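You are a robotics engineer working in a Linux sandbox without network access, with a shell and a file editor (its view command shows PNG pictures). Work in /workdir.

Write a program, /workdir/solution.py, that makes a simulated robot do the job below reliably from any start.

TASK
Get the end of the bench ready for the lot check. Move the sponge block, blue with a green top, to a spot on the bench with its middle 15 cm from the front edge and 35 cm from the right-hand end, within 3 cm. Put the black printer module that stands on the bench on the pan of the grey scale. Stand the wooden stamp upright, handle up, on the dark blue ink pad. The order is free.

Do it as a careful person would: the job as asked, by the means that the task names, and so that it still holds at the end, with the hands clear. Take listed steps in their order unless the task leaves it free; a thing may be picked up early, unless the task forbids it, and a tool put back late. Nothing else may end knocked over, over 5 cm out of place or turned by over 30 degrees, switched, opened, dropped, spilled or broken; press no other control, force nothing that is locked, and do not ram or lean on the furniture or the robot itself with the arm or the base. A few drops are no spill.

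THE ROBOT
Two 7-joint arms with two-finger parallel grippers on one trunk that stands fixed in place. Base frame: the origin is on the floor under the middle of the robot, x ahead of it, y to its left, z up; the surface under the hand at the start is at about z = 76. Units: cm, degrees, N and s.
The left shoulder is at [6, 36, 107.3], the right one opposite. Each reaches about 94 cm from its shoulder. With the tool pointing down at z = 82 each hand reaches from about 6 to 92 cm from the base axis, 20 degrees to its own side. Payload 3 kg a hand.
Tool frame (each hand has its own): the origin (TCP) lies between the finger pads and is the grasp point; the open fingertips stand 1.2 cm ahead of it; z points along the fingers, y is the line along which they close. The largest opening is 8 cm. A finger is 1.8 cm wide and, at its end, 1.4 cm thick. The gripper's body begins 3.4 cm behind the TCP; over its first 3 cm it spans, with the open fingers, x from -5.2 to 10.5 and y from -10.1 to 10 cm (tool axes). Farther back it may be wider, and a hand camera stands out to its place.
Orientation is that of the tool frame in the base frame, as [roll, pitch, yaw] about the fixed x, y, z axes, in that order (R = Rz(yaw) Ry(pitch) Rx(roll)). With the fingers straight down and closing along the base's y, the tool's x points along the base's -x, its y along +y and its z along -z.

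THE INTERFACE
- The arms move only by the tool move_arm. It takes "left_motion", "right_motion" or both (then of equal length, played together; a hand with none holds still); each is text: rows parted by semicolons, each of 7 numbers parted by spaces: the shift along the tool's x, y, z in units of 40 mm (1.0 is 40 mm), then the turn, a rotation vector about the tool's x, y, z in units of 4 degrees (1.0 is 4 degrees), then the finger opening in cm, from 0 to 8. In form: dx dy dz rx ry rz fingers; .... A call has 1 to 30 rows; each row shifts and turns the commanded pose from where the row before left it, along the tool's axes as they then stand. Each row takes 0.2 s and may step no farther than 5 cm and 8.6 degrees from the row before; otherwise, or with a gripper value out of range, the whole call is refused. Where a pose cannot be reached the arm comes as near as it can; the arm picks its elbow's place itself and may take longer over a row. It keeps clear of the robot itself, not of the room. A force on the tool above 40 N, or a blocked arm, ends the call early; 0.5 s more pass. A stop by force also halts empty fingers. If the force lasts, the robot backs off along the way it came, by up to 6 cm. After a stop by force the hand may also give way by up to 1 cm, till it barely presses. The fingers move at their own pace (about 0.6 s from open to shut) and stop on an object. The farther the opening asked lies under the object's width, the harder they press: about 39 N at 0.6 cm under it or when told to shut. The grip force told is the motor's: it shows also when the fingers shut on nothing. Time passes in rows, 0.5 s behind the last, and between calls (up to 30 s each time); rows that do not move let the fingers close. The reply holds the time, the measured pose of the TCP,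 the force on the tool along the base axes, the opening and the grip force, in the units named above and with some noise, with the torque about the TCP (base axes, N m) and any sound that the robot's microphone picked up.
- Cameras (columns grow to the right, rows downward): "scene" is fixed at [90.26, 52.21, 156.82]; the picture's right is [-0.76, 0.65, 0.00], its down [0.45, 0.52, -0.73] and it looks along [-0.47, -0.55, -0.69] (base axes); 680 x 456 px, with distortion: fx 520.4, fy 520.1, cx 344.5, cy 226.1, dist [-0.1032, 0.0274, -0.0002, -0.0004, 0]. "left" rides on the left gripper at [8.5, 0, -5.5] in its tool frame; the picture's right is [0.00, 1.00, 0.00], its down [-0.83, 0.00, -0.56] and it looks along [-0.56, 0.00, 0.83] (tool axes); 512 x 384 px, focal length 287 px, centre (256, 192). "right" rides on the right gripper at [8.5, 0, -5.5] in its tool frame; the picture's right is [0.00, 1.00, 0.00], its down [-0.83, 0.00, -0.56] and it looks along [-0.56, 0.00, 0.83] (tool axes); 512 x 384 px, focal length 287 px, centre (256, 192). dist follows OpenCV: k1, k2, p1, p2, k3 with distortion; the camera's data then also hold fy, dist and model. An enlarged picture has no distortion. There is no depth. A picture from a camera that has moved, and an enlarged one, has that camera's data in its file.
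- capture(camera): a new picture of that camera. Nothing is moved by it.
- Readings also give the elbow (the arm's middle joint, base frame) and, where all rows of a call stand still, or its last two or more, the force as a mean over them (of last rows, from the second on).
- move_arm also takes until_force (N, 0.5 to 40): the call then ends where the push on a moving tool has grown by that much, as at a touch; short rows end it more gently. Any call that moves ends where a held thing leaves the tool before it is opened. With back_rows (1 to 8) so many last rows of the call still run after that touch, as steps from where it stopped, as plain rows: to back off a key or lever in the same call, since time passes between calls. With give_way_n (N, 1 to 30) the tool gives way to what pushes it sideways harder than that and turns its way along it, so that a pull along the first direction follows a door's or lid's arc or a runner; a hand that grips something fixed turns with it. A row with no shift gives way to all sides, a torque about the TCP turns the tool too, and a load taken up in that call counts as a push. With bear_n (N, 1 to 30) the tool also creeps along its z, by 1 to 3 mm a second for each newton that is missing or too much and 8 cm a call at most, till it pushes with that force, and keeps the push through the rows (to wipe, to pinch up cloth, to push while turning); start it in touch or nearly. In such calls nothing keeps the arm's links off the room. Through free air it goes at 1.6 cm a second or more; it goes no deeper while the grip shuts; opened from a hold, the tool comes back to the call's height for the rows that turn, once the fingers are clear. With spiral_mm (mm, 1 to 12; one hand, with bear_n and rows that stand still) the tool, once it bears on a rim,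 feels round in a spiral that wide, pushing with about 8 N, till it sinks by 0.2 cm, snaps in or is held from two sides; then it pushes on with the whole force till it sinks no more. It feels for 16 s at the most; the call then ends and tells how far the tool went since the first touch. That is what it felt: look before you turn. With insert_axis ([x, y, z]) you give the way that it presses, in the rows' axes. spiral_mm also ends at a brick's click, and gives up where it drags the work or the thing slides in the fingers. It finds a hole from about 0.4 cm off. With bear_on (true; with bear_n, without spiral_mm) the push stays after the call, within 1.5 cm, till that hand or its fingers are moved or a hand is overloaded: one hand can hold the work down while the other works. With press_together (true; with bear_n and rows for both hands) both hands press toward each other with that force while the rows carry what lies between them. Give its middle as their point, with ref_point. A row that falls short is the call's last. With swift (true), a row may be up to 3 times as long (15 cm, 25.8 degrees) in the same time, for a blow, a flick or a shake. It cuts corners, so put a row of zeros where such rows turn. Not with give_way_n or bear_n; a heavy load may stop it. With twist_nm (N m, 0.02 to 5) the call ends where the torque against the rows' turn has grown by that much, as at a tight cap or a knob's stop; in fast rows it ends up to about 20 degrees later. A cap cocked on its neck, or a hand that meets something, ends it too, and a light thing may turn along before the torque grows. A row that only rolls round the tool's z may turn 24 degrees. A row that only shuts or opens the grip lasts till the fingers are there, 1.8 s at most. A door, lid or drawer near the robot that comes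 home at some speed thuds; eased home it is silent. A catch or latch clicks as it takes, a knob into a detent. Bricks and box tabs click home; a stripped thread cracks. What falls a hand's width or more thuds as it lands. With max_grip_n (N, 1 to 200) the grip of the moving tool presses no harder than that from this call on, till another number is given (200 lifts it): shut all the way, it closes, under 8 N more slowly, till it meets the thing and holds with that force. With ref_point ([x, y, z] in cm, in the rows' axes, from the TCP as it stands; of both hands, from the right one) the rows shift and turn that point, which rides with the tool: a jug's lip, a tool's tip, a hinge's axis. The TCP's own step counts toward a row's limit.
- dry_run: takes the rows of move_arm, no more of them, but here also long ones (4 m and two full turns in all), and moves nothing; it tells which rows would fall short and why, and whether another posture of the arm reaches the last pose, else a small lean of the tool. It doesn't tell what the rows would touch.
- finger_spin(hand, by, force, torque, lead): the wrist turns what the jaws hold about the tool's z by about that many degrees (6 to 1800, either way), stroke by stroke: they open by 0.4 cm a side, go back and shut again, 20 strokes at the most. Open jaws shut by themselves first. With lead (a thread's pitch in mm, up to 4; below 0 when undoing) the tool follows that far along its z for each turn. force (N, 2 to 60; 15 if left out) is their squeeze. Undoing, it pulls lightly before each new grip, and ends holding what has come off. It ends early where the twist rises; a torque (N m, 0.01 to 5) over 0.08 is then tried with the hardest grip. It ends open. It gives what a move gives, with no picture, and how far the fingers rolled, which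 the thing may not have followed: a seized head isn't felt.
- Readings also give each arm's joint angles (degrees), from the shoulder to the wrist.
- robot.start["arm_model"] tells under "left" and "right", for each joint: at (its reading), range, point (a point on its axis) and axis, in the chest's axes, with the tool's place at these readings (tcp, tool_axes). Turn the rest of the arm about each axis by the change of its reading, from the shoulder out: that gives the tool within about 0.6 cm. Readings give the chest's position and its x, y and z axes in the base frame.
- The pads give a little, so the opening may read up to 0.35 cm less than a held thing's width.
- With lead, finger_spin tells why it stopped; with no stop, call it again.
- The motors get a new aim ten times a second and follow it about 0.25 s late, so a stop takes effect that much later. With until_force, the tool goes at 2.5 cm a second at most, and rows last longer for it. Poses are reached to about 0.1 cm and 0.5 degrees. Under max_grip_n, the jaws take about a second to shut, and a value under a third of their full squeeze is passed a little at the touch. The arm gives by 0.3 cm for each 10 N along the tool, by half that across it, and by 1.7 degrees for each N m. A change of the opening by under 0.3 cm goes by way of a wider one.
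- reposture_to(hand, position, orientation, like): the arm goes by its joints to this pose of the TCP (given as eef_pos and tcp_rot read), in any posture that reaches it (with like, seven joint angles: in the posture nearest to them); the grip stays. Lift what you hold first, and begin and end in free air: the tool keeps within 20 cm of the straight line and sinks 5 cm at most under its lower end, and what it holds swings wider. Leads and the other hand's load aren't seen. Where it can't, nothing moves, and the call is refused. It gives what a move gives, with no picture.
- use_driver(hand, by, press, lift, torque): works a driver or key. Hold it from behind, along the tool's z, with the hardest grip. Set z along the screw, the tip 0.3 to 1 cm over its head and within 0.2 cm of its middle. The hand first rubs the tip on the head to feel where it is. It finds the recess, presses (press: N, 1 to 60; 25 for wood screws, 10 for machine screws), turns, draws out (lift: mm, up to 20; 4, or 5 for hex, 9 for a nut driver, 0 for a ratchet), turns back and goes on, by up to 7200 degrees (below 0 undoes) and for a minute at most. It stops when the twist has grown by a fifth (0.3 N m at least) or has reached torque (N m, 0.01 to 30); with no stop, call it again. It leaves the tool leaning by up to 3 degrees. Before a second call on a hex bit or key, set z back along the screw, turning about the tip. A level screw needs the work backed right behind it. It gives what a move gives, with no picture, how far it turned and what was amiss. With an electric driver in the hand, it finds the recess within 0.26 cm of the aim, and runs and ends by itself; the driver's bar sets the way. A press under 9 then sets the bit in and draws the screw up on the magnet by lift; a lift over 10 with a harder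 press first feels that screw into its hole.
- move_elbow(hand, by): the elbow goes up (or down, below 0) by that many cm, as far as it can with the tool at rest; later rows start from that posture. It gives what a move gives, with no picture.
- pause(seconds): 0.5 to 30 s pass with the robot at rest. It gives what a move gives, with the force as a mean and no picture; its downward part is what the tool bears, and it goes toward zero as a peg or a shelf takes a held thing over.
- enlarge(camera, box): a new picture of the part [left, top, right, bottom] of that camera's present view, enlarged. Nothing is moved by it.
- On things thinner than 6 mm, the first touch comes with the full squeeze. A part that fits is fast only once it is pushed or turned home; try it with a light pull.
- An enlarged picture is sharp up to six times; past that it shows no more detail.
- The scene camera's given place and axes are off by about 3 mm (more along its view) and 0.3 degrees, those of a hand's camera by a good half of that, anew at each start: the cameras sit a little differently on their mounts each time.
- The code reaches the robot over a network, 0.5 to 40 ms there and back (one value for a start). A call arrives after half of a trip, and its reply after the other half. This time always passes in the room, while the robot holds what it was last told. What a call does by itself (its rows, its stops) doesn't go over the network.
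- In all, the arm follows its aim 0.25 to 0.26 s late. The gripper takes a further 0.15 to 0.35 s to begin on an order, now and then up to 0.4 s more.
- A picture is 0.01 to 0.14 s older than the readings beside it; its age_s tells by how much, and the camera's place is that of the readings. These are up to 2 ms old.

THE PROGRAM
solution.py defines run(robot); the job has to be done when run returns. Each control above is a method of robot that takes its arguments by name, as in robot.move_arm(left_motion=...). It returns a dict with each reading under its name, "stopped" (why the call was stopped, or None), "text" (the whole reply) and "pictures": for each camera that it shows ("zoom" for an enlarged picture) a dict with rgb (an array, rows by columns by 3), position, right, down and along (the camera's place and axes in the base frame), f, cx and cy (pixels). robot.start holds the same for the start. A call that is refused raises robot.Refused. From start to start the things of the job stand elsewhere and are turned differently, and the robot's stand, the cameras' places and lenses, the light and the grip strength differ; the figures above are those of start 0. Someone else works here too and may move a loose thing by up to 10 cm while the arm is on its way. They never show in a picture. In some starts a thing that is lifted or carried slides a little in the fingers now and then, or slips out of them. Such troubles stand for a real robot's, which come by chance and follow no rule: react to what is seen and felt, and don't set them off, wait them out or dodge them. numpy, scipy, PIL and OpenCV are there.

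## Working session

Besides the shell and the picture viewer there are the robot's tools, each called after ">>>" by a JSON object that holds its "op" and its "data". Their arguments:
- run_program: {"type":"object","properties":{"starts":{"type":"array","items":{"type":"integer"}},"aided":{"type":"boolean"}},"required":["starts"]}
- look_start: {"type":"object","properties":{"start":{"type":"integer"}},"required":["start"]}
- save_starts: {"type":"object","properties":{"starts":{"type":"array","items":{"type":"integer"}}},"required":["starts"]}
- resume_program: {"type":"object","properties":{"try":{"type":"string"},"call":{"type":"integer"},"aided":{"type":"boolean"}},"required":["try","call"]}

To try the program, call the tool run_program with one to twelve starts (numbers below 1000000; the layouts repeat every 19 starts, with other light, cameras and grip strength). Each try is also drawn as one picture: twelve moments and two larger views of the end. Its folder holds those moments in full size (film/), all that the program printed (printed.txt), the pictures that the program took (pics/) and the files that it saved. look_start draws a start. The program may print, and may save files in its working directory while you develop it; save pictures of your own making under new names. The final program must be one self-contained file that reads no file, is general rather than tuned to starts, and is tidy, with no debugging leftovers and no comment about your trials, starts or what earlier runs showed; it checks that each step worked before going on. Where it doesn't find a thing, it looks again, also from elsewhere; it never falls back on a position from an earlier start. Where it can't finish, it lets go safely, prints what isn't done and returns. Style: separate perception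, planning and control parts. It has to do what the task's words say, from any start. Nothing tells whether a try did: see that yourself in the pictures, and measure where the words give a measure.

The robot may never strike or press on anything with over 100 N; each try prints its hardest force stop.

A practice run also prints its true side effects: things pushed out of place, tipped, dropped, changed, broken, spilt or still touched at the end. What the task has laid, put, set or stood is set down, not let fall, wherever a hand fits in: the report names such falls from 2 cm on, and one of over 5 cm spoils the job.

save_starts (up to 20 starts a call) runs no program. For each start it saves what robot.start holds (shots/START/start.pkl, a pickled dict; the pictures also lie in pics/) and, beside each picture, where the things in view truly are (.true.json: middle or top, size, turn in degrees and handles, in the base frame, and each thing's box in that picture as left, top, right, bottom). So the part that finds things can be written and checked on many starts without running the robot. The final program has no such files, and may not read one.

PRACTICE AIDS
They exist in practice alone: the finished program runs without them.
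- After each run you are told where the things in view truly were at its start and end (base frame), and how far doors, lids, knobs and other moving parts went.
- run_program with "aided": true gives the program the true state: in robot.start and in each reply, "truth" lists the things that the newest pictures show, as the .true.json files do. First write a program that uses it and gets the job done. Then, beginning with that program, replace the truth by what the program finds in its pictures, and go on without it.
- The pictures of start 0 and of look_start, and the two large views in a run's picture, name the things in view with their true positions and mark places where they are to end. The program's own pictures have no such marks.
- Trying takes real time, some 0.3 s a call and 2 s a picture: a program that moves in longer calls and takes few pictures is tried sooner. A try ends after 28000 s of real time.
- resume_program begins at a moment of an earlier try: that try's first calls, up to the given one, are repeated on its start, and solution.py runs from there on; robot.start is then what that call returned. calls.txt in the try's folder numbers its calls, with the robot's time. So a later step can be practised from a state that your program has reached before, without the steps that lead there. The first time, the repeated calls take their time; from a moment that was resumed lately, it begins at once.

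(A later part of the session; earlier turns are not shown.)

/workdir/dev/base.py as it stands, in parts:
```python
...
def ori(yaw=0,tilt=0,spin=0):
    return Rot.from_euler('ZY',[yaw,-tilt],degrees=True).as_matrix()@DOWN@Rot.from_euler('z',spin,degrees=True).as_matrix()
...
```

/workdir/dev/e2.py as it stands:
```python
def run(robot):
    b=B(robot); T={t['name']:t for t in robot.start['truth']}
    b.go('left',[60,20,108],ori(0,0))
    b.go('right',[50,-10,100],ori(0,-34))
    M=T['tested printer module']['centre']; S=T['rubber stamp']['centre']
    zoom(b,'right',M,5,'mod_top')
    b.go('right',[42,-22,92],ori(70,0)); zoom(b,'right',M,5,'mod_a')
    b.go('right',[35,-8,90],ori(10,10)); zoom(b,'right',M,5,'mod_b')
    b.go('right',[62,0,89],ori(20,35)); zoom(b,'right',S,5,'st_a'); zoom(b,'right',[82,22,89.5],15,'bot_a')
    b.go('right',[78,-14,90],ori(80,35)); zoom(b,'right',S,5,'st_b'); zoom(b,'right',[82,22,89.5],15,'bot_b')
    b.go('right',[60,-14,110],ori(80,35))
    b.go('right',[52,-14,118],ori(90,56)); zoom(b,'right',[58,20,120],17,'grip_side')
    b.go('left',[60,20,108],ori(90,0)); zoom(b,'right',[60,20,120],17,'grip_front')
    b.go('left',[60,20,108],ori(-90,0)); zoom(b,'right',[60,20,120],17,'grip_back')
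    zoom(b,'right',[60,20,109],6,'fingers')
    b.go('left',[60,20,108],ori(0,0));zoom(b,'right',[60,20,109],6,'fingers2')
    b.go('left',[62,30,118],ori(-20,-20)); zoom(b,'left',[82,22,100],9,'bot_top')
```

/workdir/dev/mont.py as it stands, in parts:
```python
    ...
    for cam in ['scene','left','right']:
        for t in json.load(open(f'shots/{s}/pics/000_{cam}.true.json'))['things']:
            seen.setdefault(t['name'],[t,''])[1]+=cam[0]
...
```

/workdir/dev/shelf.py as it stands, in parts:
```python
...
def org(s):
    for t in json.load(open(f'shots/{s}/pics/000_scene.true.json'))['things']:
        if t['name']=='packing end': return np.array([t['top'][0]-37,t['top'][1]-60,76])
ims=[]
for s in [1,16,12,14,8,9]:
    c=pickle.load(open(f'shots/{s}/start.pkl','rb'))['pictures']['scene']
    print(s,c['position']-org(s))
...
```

View /workdir/dev/t.png

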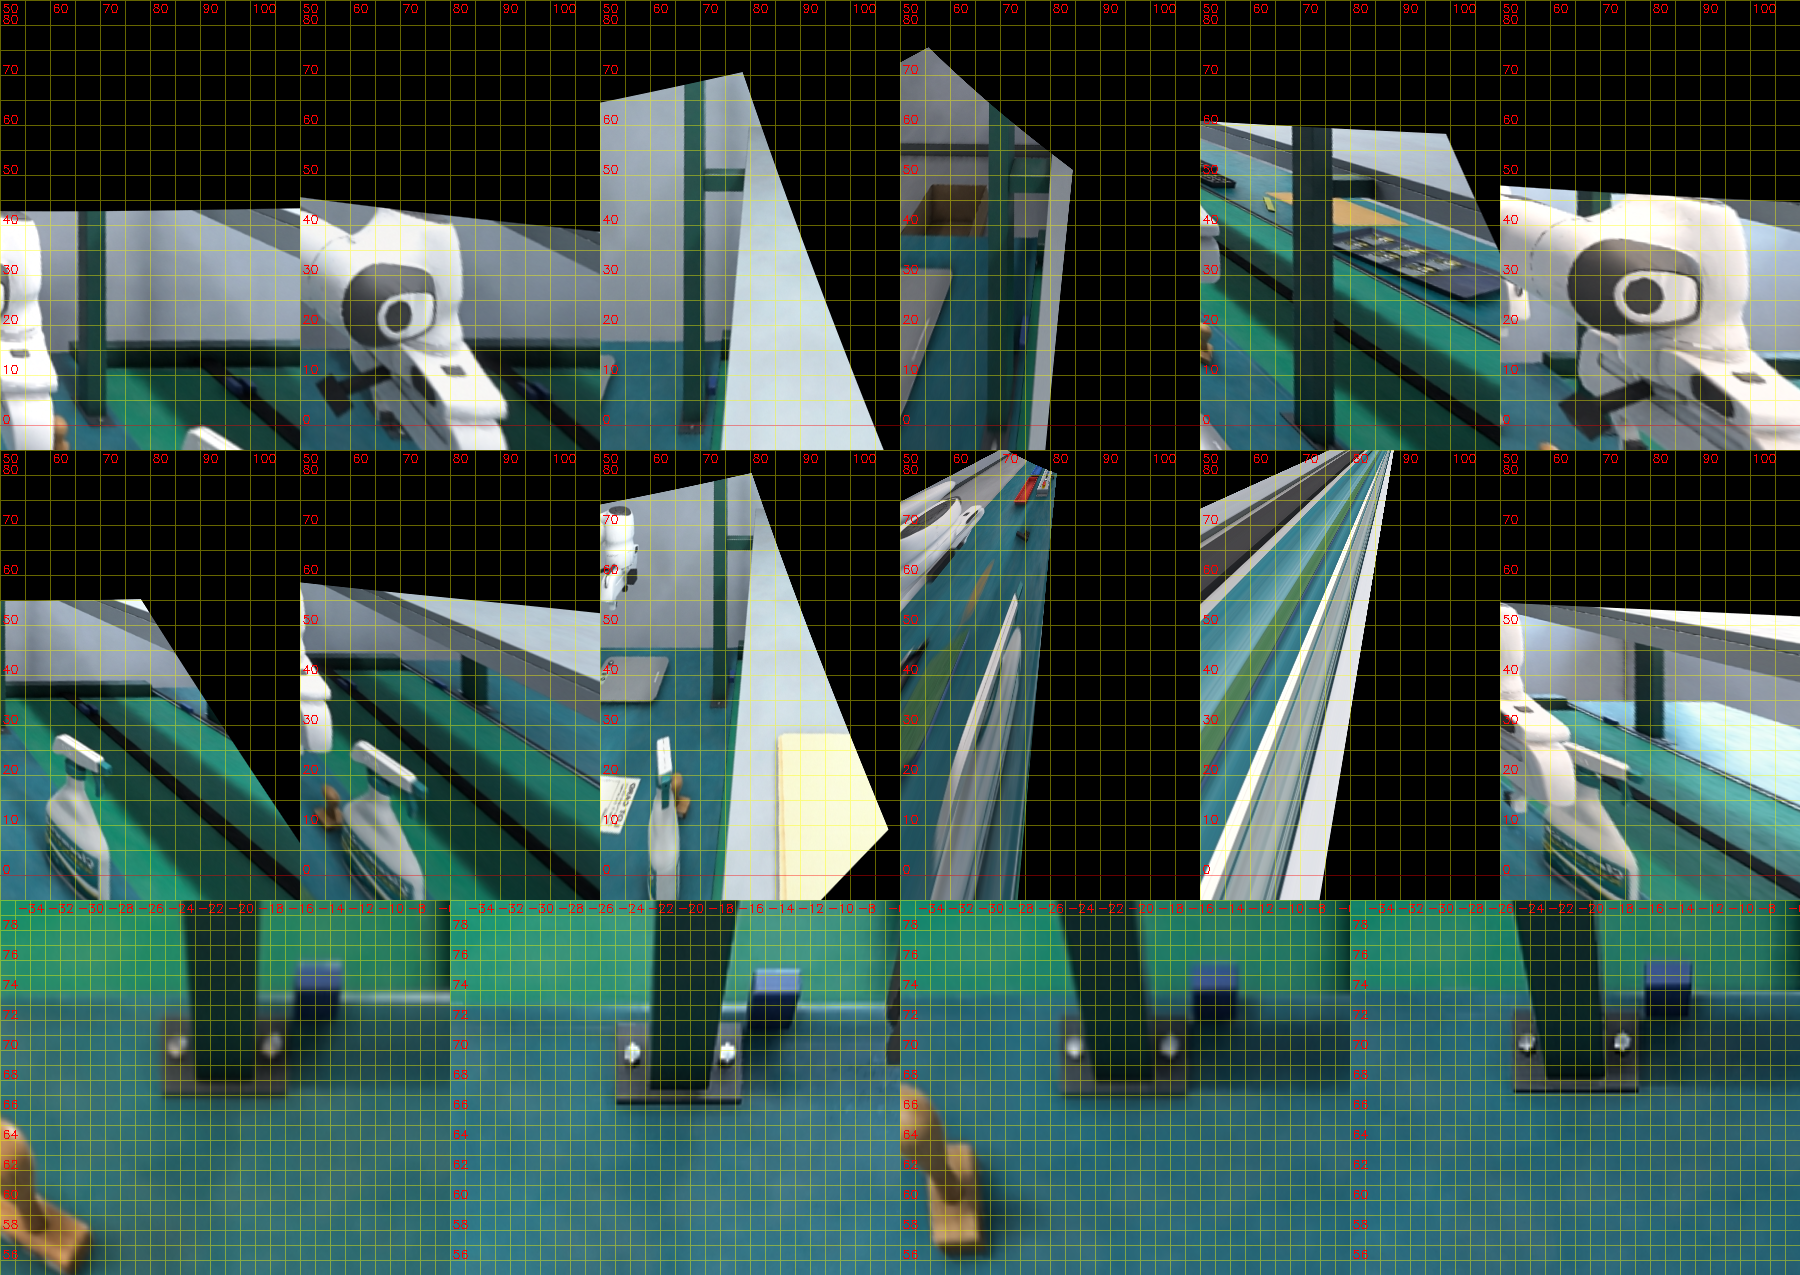

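```bash
cd /workdir; cat > dev/kin0.py <<'E'
import numpy as np, pickle, json, sys, time
sys.path.insert(0,'dev')
from scipy.spatial.transform import Rotation as Rot
from base import ori
class Arm:
    def __init__(s,start,h):
        m=start['arm_model'][h]; o=np.array(start['chest position']); s.h=h
        s.at=np.radians(m['at']); s.lo,s.hi=np.radians(m['range']).T
        s.pt=np.array(m['point'])+o; a=np.array(m['axis']); s.ax=a/np.linalg.norm(a,axis=1)[:,None]
        s.tcp=np.array(m['tcp'])+o; s.R=np.array(m['tool_axes']).T
        s.K=np.array([np.cross(np.eye(3),a) for a in s.ax]); s.K2=s.K@s.K
    def fk(s,q):
        d=q-s.at; R=np.broadcast_to(np.eye(3),(len(q),3,3)); t=np.zeros((len(q),3)); P=[];A=[]
        for i in range(7):
            p=R@s.pt[i]+t; P.append(p); A.append(R@s.ax[i])
            R=R@(np.eye(3)+np.sin(d[:,i])[:,None,None]*s.K[i]+(1-np.cos(d[:,i]))[:,None,None]*s.K2[i])
            t=p-R@s.pt[i]
        return R@s.tcp+t,R@s.R,np.stack(P,1),np.stack(A,1)
    def ik(s,q,p,R,n,lam=1.0,W=30):
        for k in range(n):
            p0,R0,P,A=s.fk(q)
            e=np.concatenate([p-p0,W*Rot.from_matrix(R@R0.transpose(0,2,1)).as_rotvec()],1)
            J=np.concatenate([np.cross(A,p0[:,None]-P),W*A],2).transpose(0,2,1)
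            dq=(J.transpose(0,2,1)@np.linalg.solve(J@J.transpose(0,2,1)+lam**2*np.eye(6),e[...,None]))[...,0]
            dq*=np.minimum(1,0.25/np.maximum(np.abs(dq).max(1,keepdims=True),1e-9))
            q=np.clip(q+dq,s.lo+.03,s.hi-.03)
        p0,R0,P,A=s.fk(q)
        return q,np.linalg.norm(p-p0,axis=1),np.degrees(Rot.from_matrix(R@R0.transpose(0,2,1)).magnitude())
    def track(s,q,p,R,n=12):
        p0,R0,_,_=s.fk(q); rv=Rot.from_matrix(R0.transpose(0,2,1)@R).as_rotvec()
        for k in range(1,n+1):
            q,e,a=s.ik(q,p0+(p-p0)*k/n,R0@Rot.from_rotvec(rv*k/n).as_matrix(),3 if k<n else 20)
        return q,e,a
if __name__=='__main__':
    st=pickle.load(open('shots/16/start.pkl','rb'))
    A=Arm(st,'right'); q=A.at[None]
    for p,R,real in [([50,-10,100],ori(0,-34),[14.0, 16.7, 12.1, 106.0, 10.8, 88.5, 23.3]),([42,-22,92],ori(70,0),[13.1, -12.1, 9.1, 158.0, 3.3, 33.8, -50.8]),([35,-8,90],ori(10,10),[8.6, -9.7, 38.6, 160.9, 0.1, 18.5, 36.9]),([62,0,89],ori(20,35),[8.0, 30.7, 20.7, 113.9, -83.1, 12.3, 82.0]),([76.5,-12.6,90],ori(76,35),[-37.6, 72.1, 68.6, 90.7, -45.5, 41.0, -44.9]),([60,-14,110],ori(80,35),[-68.8, 56.6, 98.8, 122.1, -37.2, 49.3, -36.0])]:
        q,e,a=A.track(q,np.array([p],float),R[None]); print(np.degrees(q[0]).round(1),real,e.round(2),a.round(2),(A.fk(np.radians([real]))[0][0]-p).round(2)); q=np.radians([real])
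    A=Arm(st,'left'); q=A.at[None]
    for p,R,real in [([55,30,115],ori(0,0),[6.5, -12.3, 0.5, 120.8, 0.2, 71.3, 6.9]),([55,25,95],ori(0,30),[-8.6, -1.3, 14.5, 149.1, -53.0, 3.6, 58.1]),([55,25,110],ori(0,45),[0.0, -21.3, 7.5, 153.3, -37.5, 4.5, 44.2])]:
        q,e,a=A.track(q,np.array([p],float),R[None]); print(np.degrees(q[0]).round(1),real,e.round(2),a.round(2)); q=np.radians([real])
E
python3 dev/kin0.py
```

```text
[ 14.   17.   12.1 105.7  11.   88.7  23.3] [14.0, 16.7, 12.1, 106.0, 10.8, 88.5, 23.3] [0.] [0.] [-0.04 -0.18 -0.  ]
[ 12.7 -12.1   9.1 157.9   3.4  34.1 -51.2] [13.1, -12.1, 9.1, 158.0, 3.3, 33.8, -50.8] [0.] [0.] [-0.04  0.25  0.01]
[  8.3  -9.7  38.7 160.8   0.2  18.8  36.8] [8.6, -9.7, 38.6, 160.9, 0.1, 18.5, 36.9] [0.] [0.] [-0.09  0.12 -0.02]
[  5.8  31.4  23.4 113.5 -84.4  13.3  82.2] [8.0, 30.7, 20.7, 113.9, -83.1, 12.3, 82.0] [0.] [0.] [-0.02 -0.25 -0.02]
[-37.7  71.8  68.6  90.8 -45.2  41.1 -45. ] [-37.6, 72.1, 68.6, 90.7, -45.5, 41.0, -44.9] [0.] [0.] [ 0.07 -0.02 -0.19]
[-68.7  56.7  98.5 122.1 -37.   49.2 -36.4] [-68.8, 56.6, 98.8, 122.1, -37.2, 49.3, -36.0] [0.] [0.] [-0.03 -0.01  0.16]
[ 6.600e+00 -1.200e+01  3.000e-01  1.203e+02  1.000e-01  7.170e+01
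  6.900e+00] [6.5, -12.3, 0.5, 120.8, 0.2, 71.3, 6.9] [0.] [0.]
[ -9.9  -0.9  15.5 149.2 -54.6   3.2  59.5] [-8.6, -1.3, 14.5, 149.1, -53.0, 3.6, 58.1] [0.] [0.]
[ -0.3 -21.4   8.3 152.9 -39.4   4.8  46.7] [0.0, -21.3, 7.5, 153.3, -37.5, 4.5, 44.2] [0.] [0.]
```

```bash
cd /workdir; cat > dev/feas.py <<'E'
from kin0 import *
def truth(s):
    T={}
    for cam in ['scene','left','right']:
        for t in json.load(open(f'shots/{s}/pics/000_{cam}.true.json'))['things']: T[t['name']]=t
    return T
def boxpts(lo,hi,step=2.0):
    g=[np.linspace(a,b,max(2,int(np.ceil((b-a)/step))+1)) for a,b in zip(lo,hi)]
    P=np.stack(np.meshgrid(*g,indexing='ij'),-1).reshape(-1,3)
    return P[((P==np.array(lo))|(P==np.array(hi))).sum(1)>=2]
def hand(w):
    P=[boxpts((-2.6,-10.1,-11),(2.6,10.1,-3.4)),boxpts((-5.2,-1.7,-8.6),(-3,1.7,-4.6)),boxpts((7.6,-1.4,-8.4),(11,1.4,-5)),
       boxpts((-.9,w/2,-1),(.9,w/2+1.4,1.2)),boxpts((-.9,-w/2-1.4,-1),(.9,-w/2,1.2)),boxpts((-1,w/2,-3.4),(1,w/2+2.5,-2.4)),boxpts((-1,-w/2-2.5,-3.4),(1,-w/2,-2.4))]
    P=np.vstack(P); P=np.c_[P,np.zeros(len(P))]
    return np.vstack([P,[[0,0,-z,4.7] for z in (13,17,21,25)],[[0,7,-13,2.7],[0,-7,-13,2.7]]])
def sdf(P,c,yaw,half,r):
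    R=Rot.from_euler('z',yaw,degrees=True).as_matrix(); d=np.abs((P-c)@R)-(np.array(half)-r)
    return np.linalg.norm(np.maximum(d,0),axis=-1)+np.minimum(d.max(-1),0)-r
def clear(A,q,H,org):
    p,R,P,Ax=A.fk(q); side=-1 if A.h=='left' else 1
    pts=p[:,None]+H[:,:3]@R.transpose(0,2,1); rad=H[:,3]
    w=P[:,4]; back=P[:,3]-w; back/=np.linalg.norm(back,axis=1)[:,None]; s=side*Ax[:,5]
    extra=np.stack([w,w+7*s,w+12*back+8*s,w+22*back+3*s,w+31*back,P[:,3]],1)
    pts=np.concatenate([pts,extra],1); rad=np.r_[rad,6,6,5,6.5,6.5,8]
    a=np.array([np.cos(np.radians(-110)),np.sin(np.radians(-110)),0]); b=org+[64,62,0]+.35*a
    d=[pts[...,2]-76,sdf(pts,org+[69,21,50],0,(2,2,60),0),sdf(pts,org+[100,80,51],0,(21,200,5),0),
       sdf(pts,b+[0,0,4.5],-110,(5.25,2.9,8),2.4),sdf(pts,b+[0,0,12],-110,(4,2.5,3.5),2.2),sdf(pts,b+[0,0,17],-110,(2.2,2,7),1.8),sdf(pts,b-.9*a+[0,0,23.5],-110,(5,1.5,3.7),.5)]
    return (np.min(d,0)-rad).min(1)
if __name__=='__main__':
  for s in [int(x) for x in sys.argv[1:]] or range(19):
    st=pickle.load(open(f'shots/{s}/start.pkl','rb')); T=truth(s); org=np.array(T['packing end']['top'])-[37,60,0]
    c=np.array(T['rubber stamp']['centre']); c[2]=82.2
    C=[(y,t) for y in range(-130,131,10) for t in range(0,81,5)]
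    for h in ['left','right']:
      A=Arm(st,h); sg=1 if h=='left' else -1
      for spin in [0,1,-1]:
        R=np.array([ori(y,t,180*abs(spin)) for y,t in C]); 
        q0=np.radians([[0,0,0,110,0,70,0]]); q0=A.track(q0,np.array([[55,sg*25,105.]]),ori()[None])[0]
        q=np.repeat(q0,len(C),0)
        if spin: q[:,6]+=spin*np.radians(110 if spin>0 else 179)
        p=c-R[:,:,2]*0.0
        q,e,a=A.track(q,p,R)
        cl=clear(A,q,hand(5.5),org); ok=(e<.1)&(a<1)
        if ok.any():
            sc=np.where(ok,np.minimum(cl,2.5)-.01*np.array(C)[:,1]-0.001*np.abs(np.array(C)[:,0]),-99); i=sc.argmax()
            print(s,h,spin,c,'n',(ok&(cl>1)).sum(),C[i],'clear %.1f'%cl[i],np.degrees(q[i]).round())
E
cd /workdir; time python3 dev/feas.py
```

```text
0 left 0 [ 75.4 -18.1  82.2] n 34 (-30, 25) clear 4.7 [ 37.  84.   7.  27. -13.  45.  13.]
0 left 1 [ 75.4 -18.1  82.2] n 32 (-80, 40) clear 4.7 [ 28.  82.  20.  34.  18.  41. 115.]
0 left -1 [ 75.4 -18.1  82.2] n 69 (-30, 25) clear 4.7 [  36.   84.    7.   27.  -13.   45. -167.]
0 right 0 [ 75.4 -18.1  82.2] n 194 (0, 0) clear 5.0 [10. 48.  6. 85. -5. 48. 17.]
0 right 1 [ 75.4 -18.1  82.2] n 177 (70, 0) clear 3.2 [ 25.  48. -13.  84.  13.  49. 117.]
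0 right -1 [ 75.4 -18.1  82.2] n 264 (0, 0) clear 5.0 [  10.   48.    6.   85.   -6.   48. -163.]
1 right 0 [ 85.3 -13.1  82.2] n 109 (0, 10) clear 4.9 [14. 69.  5. 48. -9. 54. 20.]
1 right 1 [ 85.3 -13.1  82.2] n 74 (60, 25) clear 2.8 [ 11.  63.   5.  61.  22.  40. 117.]
1 right -1 [ 85.3 -13.1  82.2] n 138 (0, 10) clear 4.9 [  14.   69.    5.   48.   -9.   54. -160.]
2 left 0 [84.   1.1 82.2] n 67 (-20, 15) clear 4.8 [ 22.  81.   8.  27. -10.  57.   7.]
2 left 1 [84.   1.1 82.2] n 48 (-70, 30) clear 4.7 [ 15.  73.  13.  46.  17.  44. 117.]
2 left -1 [84.   1.1 82.2] n 97 (-20, 15) clear 4.8 [  22.   81.    8.   27.  -10.   57. -173.]
2 right 0 [84.   1.1 82.2] n 56 (10, 20) clear 4.8 [ 24.  78.   6.  35. -14.  49.  22.]
2 right 1 [84.   1.1 82.2] n 51 (60, 35) clear 4.7 [ 22.  70.   3.  52.  34.  34. 117.]
2 right -1 [84.   1.1 82.2] n 90 (10, 20) clear 4.8 [  24.   78.    6.   35.  -14.   49. -158.]
3 left 0 [90.8  4.  82.2] n 2 (-10, 45) clear 2.0 [ 21.  86.  -2.  31. -19.  20.  27.]
3 left 1 [90.8  4.  82.2] n 0 (-40, 60) clear -0.9 [ 13.  87.  29.  34.  35.   9. 107.]
3 left -1 [90.8  4.  82.2] n 16 (0, 50) clear 2.6 [  25.   87.  -13.   30.  -27.   20. -128.]
4 left 0 [79.6  1.1 82.2] n 25 (50, 25) clear 2.9 [ 32.  72.  -3.  42. -24.  64.  91.]
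4 left 1 [79.6  1.1 82.2] n 1 (50, 65) clear 2.9 [ 40.  85.  -8.  29. -60.  76. -70.]
4 left -1 [79.6  1.1 82.2] n 55 (50, 40) clear 2.9 [ 35.  73.  -5.  44. -39.  65. -79.]
4 right 0 [79.6  1.1 82.2] n 61 (70, 20) clear 2.7 [ 13.  66.  20.  58.  -5.  44. -48.]
4 right 1 [79.6  1.1 82.2] n 76 (50, 40) clear 2.9 [ 19.  59.  12.  76.  38.  11. 117.]
4 right -1 [79.6  1.1 82.2] n 47 (50, 40) clear 2.9 [   2.   65.   30.   78.  -15.    8. -207.]
5 left 0 [86.1  2.1 82.2] n 45 (0, 25) clear 4.7 [ 23.  77.   2.  38. -17.  43.  34.]
5 left 1 [86.1  2.1 82.2] n 31 (-70, 35) clear 3.9 [ 14.  84.  16.  27.  16.  50. 115.]
5 left -1 [86.1  2.1 82.2] n 77 (0, 25) clear 4.7 [  23.   77.    2.   38.  -17.   43. -146.]
5 right 0 [86.1  2.1 82.2] n 26 (10, 30) clear 4.7 [ 25.  84.   3.  27. -16.  41.  25.]
5 right 1 [86.1  2.1 82.2] n 31 (50, 45) clear 4.7 [ 23.  75.   6.  48.  41.  21. 117.]
5 right -1 [86.1  2.1 82.2] n 55 (10, 30) clear 4.7 [  25.   84.    3.   27.  -17.   41. -155.]
6 left 0 [87.3 -5.1 82.2] n 0 (-40, 55) clear 0.1 [ 19.  93.  31.  27.  -6.  11. -32.]
6 right 0 [87.3 -5.1 82.2] n 47 (0, 25) clear 4.7 [ 21.  76.   2.  40. -16.  42.  31.]
6 right 1 [87.3 -5.1 82.2] n 43 (60, 35) clear 4.4 [ 14.  75.   9.  44.  25.  39. 117.]
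6 right -1 [87.3 -5.1 82.2] n 76 (0, 25) clear 4.7 [  21.   76.    2.   40.  -16.   42. -149.]
7 left 0 [84.  -8.2 82.2] n 15 (-20, 35) clear 3.8 [ 28.  84.   6.  29. -18.  33.  19.]
7 left 1 [84.  -8.2 82.2] n 20 (-50, 50) clear 4.7 [ 26.  79.  10.  43.  41.  15. 117.]
7 left -1 [84.  -8.2 82.2] n 42 (-20, 35) clear 3.8 [  28.   84.    6.   29.  -18.   33. -161.]
7 right 0 [84.  -8.2 82.2] n 36 (-30, 10) clear 3.4 [21. 80. -0. 27. -8. 67. 54.]
7 right 1 [84.  -8.2 82.2] n 1 (0, 60) clear 2.6 [ 28.  81.  10.  42.  83. -30. 104.]
7 right -1 [84.  -8.2 82.2] n 76 (-30, 10) clear 3.4 [  21.   80.    0.   27.   -8.   67. -126.]
8 left 0 [80.6 -1.6 82.2] n 93 (0, 10) clear 4.9 [ 26.  78.   6.  30. -12.  63.  31.]
8 left 1 [80.6 -1.6 82.2] n 45 (-80, 20) clear 4.8 [ 20.  72.   9.  43.  10.  54. 117.]
8 left -1 [80.6 -1.6 82.2] n 128 (0, 10) clear 4.9 [  26.   78.    6.   30.  -12.   63. -149.]
8 right 0 [80.6 -1.6 82.2] n 120 (0, 5) clear 4.9 [23. 78.  7. 29. -9. 68. 27.]
8 right 1 [80.6 -1.6 82.2] n 54 (80, 15) clear 4.8 [ 19.  69.   6.  47.   8.  56. 117.]
8 right -1 [80.6 -1.6 82.2] n 151 (0, 5) clear 4.9 [  23.   78.    7.   29.   -9.   68. -153.]
9 left 0 [71.   1.7 82.2] n 210 (0, 0) clear 5.0 [21. 51.  9. 78. -9. 51. 32.]
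9 left 1 [71.   1.7 82.2] n 207 (-80, 0) clear 5.0 [ 42.  53. -20.  78.  20.  53. 117.]
9 left -1 [71.   1.7 82.2] n 260 (0, 0) clear 5.0 [  21.   51.    9.   78.   -9.   51. -148.]
9 right 0 [71.   1.7 82.2] n 211 (0, 0) clear 5.0 [ 24.  55.  10.  72. -10.  54.  35.]
9 right 1 [71.   1.7 82.2] n 193 (90, 0) clear 5.0 [ 34.  55.  -6.  72.   6.  54. 117.]
9 right -1 [71.   1.7 82.2] n 249 (0, 0) clear 5.0 [  23.   55.   10.   72.  -10.   54. -145.]
10 left 0 [82.  -4.1 82.2] n 61 (0, 20) clear 4.8 [ 28.  79.   4.  33. -17.  52.  37.]
10 left 1 [82.  -4.1 82.2] n 52 (-70, 30) clear 4.7 [ 23.  73.   5.  44.  25.  44. 117.]
10 left -1 [82.  -4.1 82.2] n 93 (0, 20) clear 4.8 [  28.   79.    4.   33.  -17.   52. -143.]
10 right 0 [82.  -4.1 82.2] n 116 (20, 5) clear 4.9 [21. 80.  7. 27. -7. 69.  4.]
10 right 1 [82.  -4.1 82.2] n 78 (80, 15) clear 4.1 [ 17.  72.   8.  43.   6.  58. 116.]
10 right -1 [82.  -4.1 82.2] n 141 (20, 5) clear 4.9 [  21.   80.    7.   27.   -7.   69. -176.]
11 left 0 [77.3 -9.3 82.2] n 81 (0, 15) clear 4.8 [ 32.  77.   6.  35. -17.  57.  40.]
11 left 1 [77.3 -9.3 82.2] n 58 (-80, 25) clear 4.7 [ 26.  71.   8.  46.  17.  48. 117.]
11 left -1 [77.3 -9.3 82.2] n 114 (0, 15) clear 4.8 [  32.   77.    6.   35.  -17.   57. -140.]
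11 right 0 [77.3 -9.3 82.2] n 141 (0, 0) clear 5.0 [16. 57.  7. 67. -7. 56. 24.]
11 right 1 [77.3 -9.3 82.2] n 80 (80, 0) clear 3.4 [ 25.  57.  -7.  68.   7.  56. 117.]
11 right -1 [77.3 -9.3 82.2] n 193 (0, 0) clear 5.0 [  16.   57.    7.   68.   -7.   56. -156.]
12 left 0 [91.1  9.5 82.2] n 0 (20, 45) clear 1.0 [ 24.  84. -13.  30. -31.  37.  67.]
12 left 1 [91.1  9.5 82.2] n 0 (-30, 60) clear -2.3 [  6.  82.  33.  47.  38.  -4. 105.]
12 left -1 [91.1  9.5 82.2] n 9 (20, 70) clear 2.5 [ 31.  82. -26.  41. -70.  30. -67.]
13 left 0 [83.  -9.8 82.2] n 15 (-20, 35) clear 4.0 [ 29.  83.   5.  31. -19.  32.  22.]
13 left 1 [83.  -9.8 82.2] n 22 (-60, 50) clear 4.7 [ 21.  81.  22.  42.  29.  22. 113.]
13 left -1 [83.  -9.8 82.2] n 46 (-20, 35) clear 4.2 [  29.   83.    5.   31.  -19.   32. -158.]
13 right 0 [83.  -9.8 82.2] n 89 (0, 5) clear 4.7 [17. 70.  6. 45. -8. 61. 22.]
13 right 1 [83.  -9.8 82.2] n 27 (90, 10) clear 2.2 [ 13.  74.  10.  37.  -0.  66. 106.]
13 right -1 [83.  -9.8 82.2] n 133 (0, 5) clear 4.7 [  16.   70.    6.   45.   -8.   61. -158.]
14 left 0 [85.2  1.3 82.2] n 55 (-10, 20) clear 4.8 [ 22.  79.   6.  33. -13.  49.  20.]
14 left 1 [85.2  1.3 82.2] n 40 (-60, 35) clear 4.2 [ 19.  71.   6.  50.  30.  35. 117.]
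14 left -1 [85.2  1.3 82.2] n 88 (-10, 20) clear 4.8 [  22.   79.    6.   33.  -13.   49. -160.]
14 right 0 [85.2  1.3 82.2] n 40 (10, 25) clear 4.7 [ 24.  79.   5.  34. -16.  43.  23.]
14 right 1 [85.2  1.3 82.2] n 36 (60, 40) clear 4.7 [ 17.  74.  14.  48.  26.  30. 117.]
14 right -1 [85.2  1.3 82.2] n 70 (10, 25) clear 4.7 [  24.   79.    5.   34.  -16.   43. -157.]
15 left 0 [73.  -5.4 82.2] n 203 (0, 0) clear 5.0 [ 27.  65.  10.  53. -10.  63.  35.]
15 left 1 [73.  -5.4 82.2] n 141 (-90, 0) clear 5.0 [ 37.  65. -10.  53.  10.  63. 117.]
15 left -1 [73.  -5.4 82.2] n 217 (0, 0) clear 5.0 [  27.   65.   10.   53.  -10.   63. -145.]
15 right 0 [73.  -5.4 82.2] n 215 (0, 0) clear 5.0 [19. 52.  8. 78. -8. 51. 29.]
15 right 1 [73.  -5.4 82.2] n 214 (80, 0) clear 5.0 [ 35.  52. -14.  77.  14.  52. 117.]
15 right -1 [73.  -5.4 82.2] n 257 (0, 0) clear 5.0 [  18.   52.    8.   78.   -8.   51. -151.]
16 left 0 [82.1 11.5 82.2] n 19 (70, 30) clear 2.9 [ 27.  77.  -6.  34. -25.  74. 103.]
16 left 1 [82.1 11.5 82.2] n 5 (60, 60) clear 2.0 [ 31.  75.  -5.  44. -59.  74. -65.]
16 left -1 [82.1 11.5 82.2] n 31 (60, 35) clear 2.1 [ 28.  68.  -7.  52. -32.  62. -78.]
16 right 0 [82.1 11.5 82.2] n 3 (60, 45) clear 2.0 [ 18.  85.  33.  38.  -3.  25. -47.]
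16 right 1 [82.1 11.5 82.2] n 17 (70, 55) clear 2.7 [ 21.  87.  28.  31.  31.  32. 101.]
16 right -1 [82.1 11.5 82.2] n 5 (50, 40) clear 1.4 [  22.   83.   24.   38.   -9.   25. -206.]
17 left 0 [60.6 -8.4 82.2] n 187 (0, 0) clear 5.0 [ 29.  46.  12.  89. -12.  47.  46.]
17 left 1 [60.6 -8.4 82.2] n 236 (-90, 0) clear 5.0 [ 56.  48. -20.  88.  20.  48. 117.]
17 left -1 [60.6 -8.4 82.2] n 281 (0, 0) clear 5.0 [  29.   46.   12.   89.  -12.   47. -134.]
17 right 0 [60.6 -8.4 82.2] n 184 (0, 0) clear 5.0 [ 17.  32.   9. 113.  -9.  35.  33.]
17 right 1 [60.6 -8.4 82.2] n 312 (70, 0) clear 5.0 [ 57.  37. -30. 112.  29.  39. 117.]
17 right -1 [60.6 -8.4 82.2] n 307 (0, 0) clear 5.0 [  17.   32.   10.  113.   -9.   35. -147.]
18 left 0 [86.2  0.2 82.2] n 36 (-10, 25) clear 4.7 [ 24.  83.   2.  27. -11.  46.  20.]
18 left 1 [86.2  0.2 82.2] n 37 (-60, 40) clear 4.7 [ 15.  76.  15.  45.  25.  32. 117.]
18 left -1 [86.2  0.2 82.2] n 65 (-10, 25) clear 4.7 [  24.   83.    2.   27.  -11.   46. -160.]
18 right 0 [86.2  0.2 82.2] n 34 (20, 25) clear 4.7 [ 23.  84.   6.  27. -10.  45.   8.]
18 right 1 [86.2  0.2 82.2] n 37 (60, 40) clear 3.6 [ 16.  76.  13.  43.  26.  33. 117.]
18 right -1 [86.2  0.2 82.2] n 63 (20, 25) clear 4.7 [  23.   84.    6.   27.  -10.   45. -172.]
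real	0m19.931s
user	0m19.796s
sys	0m0.328s
```

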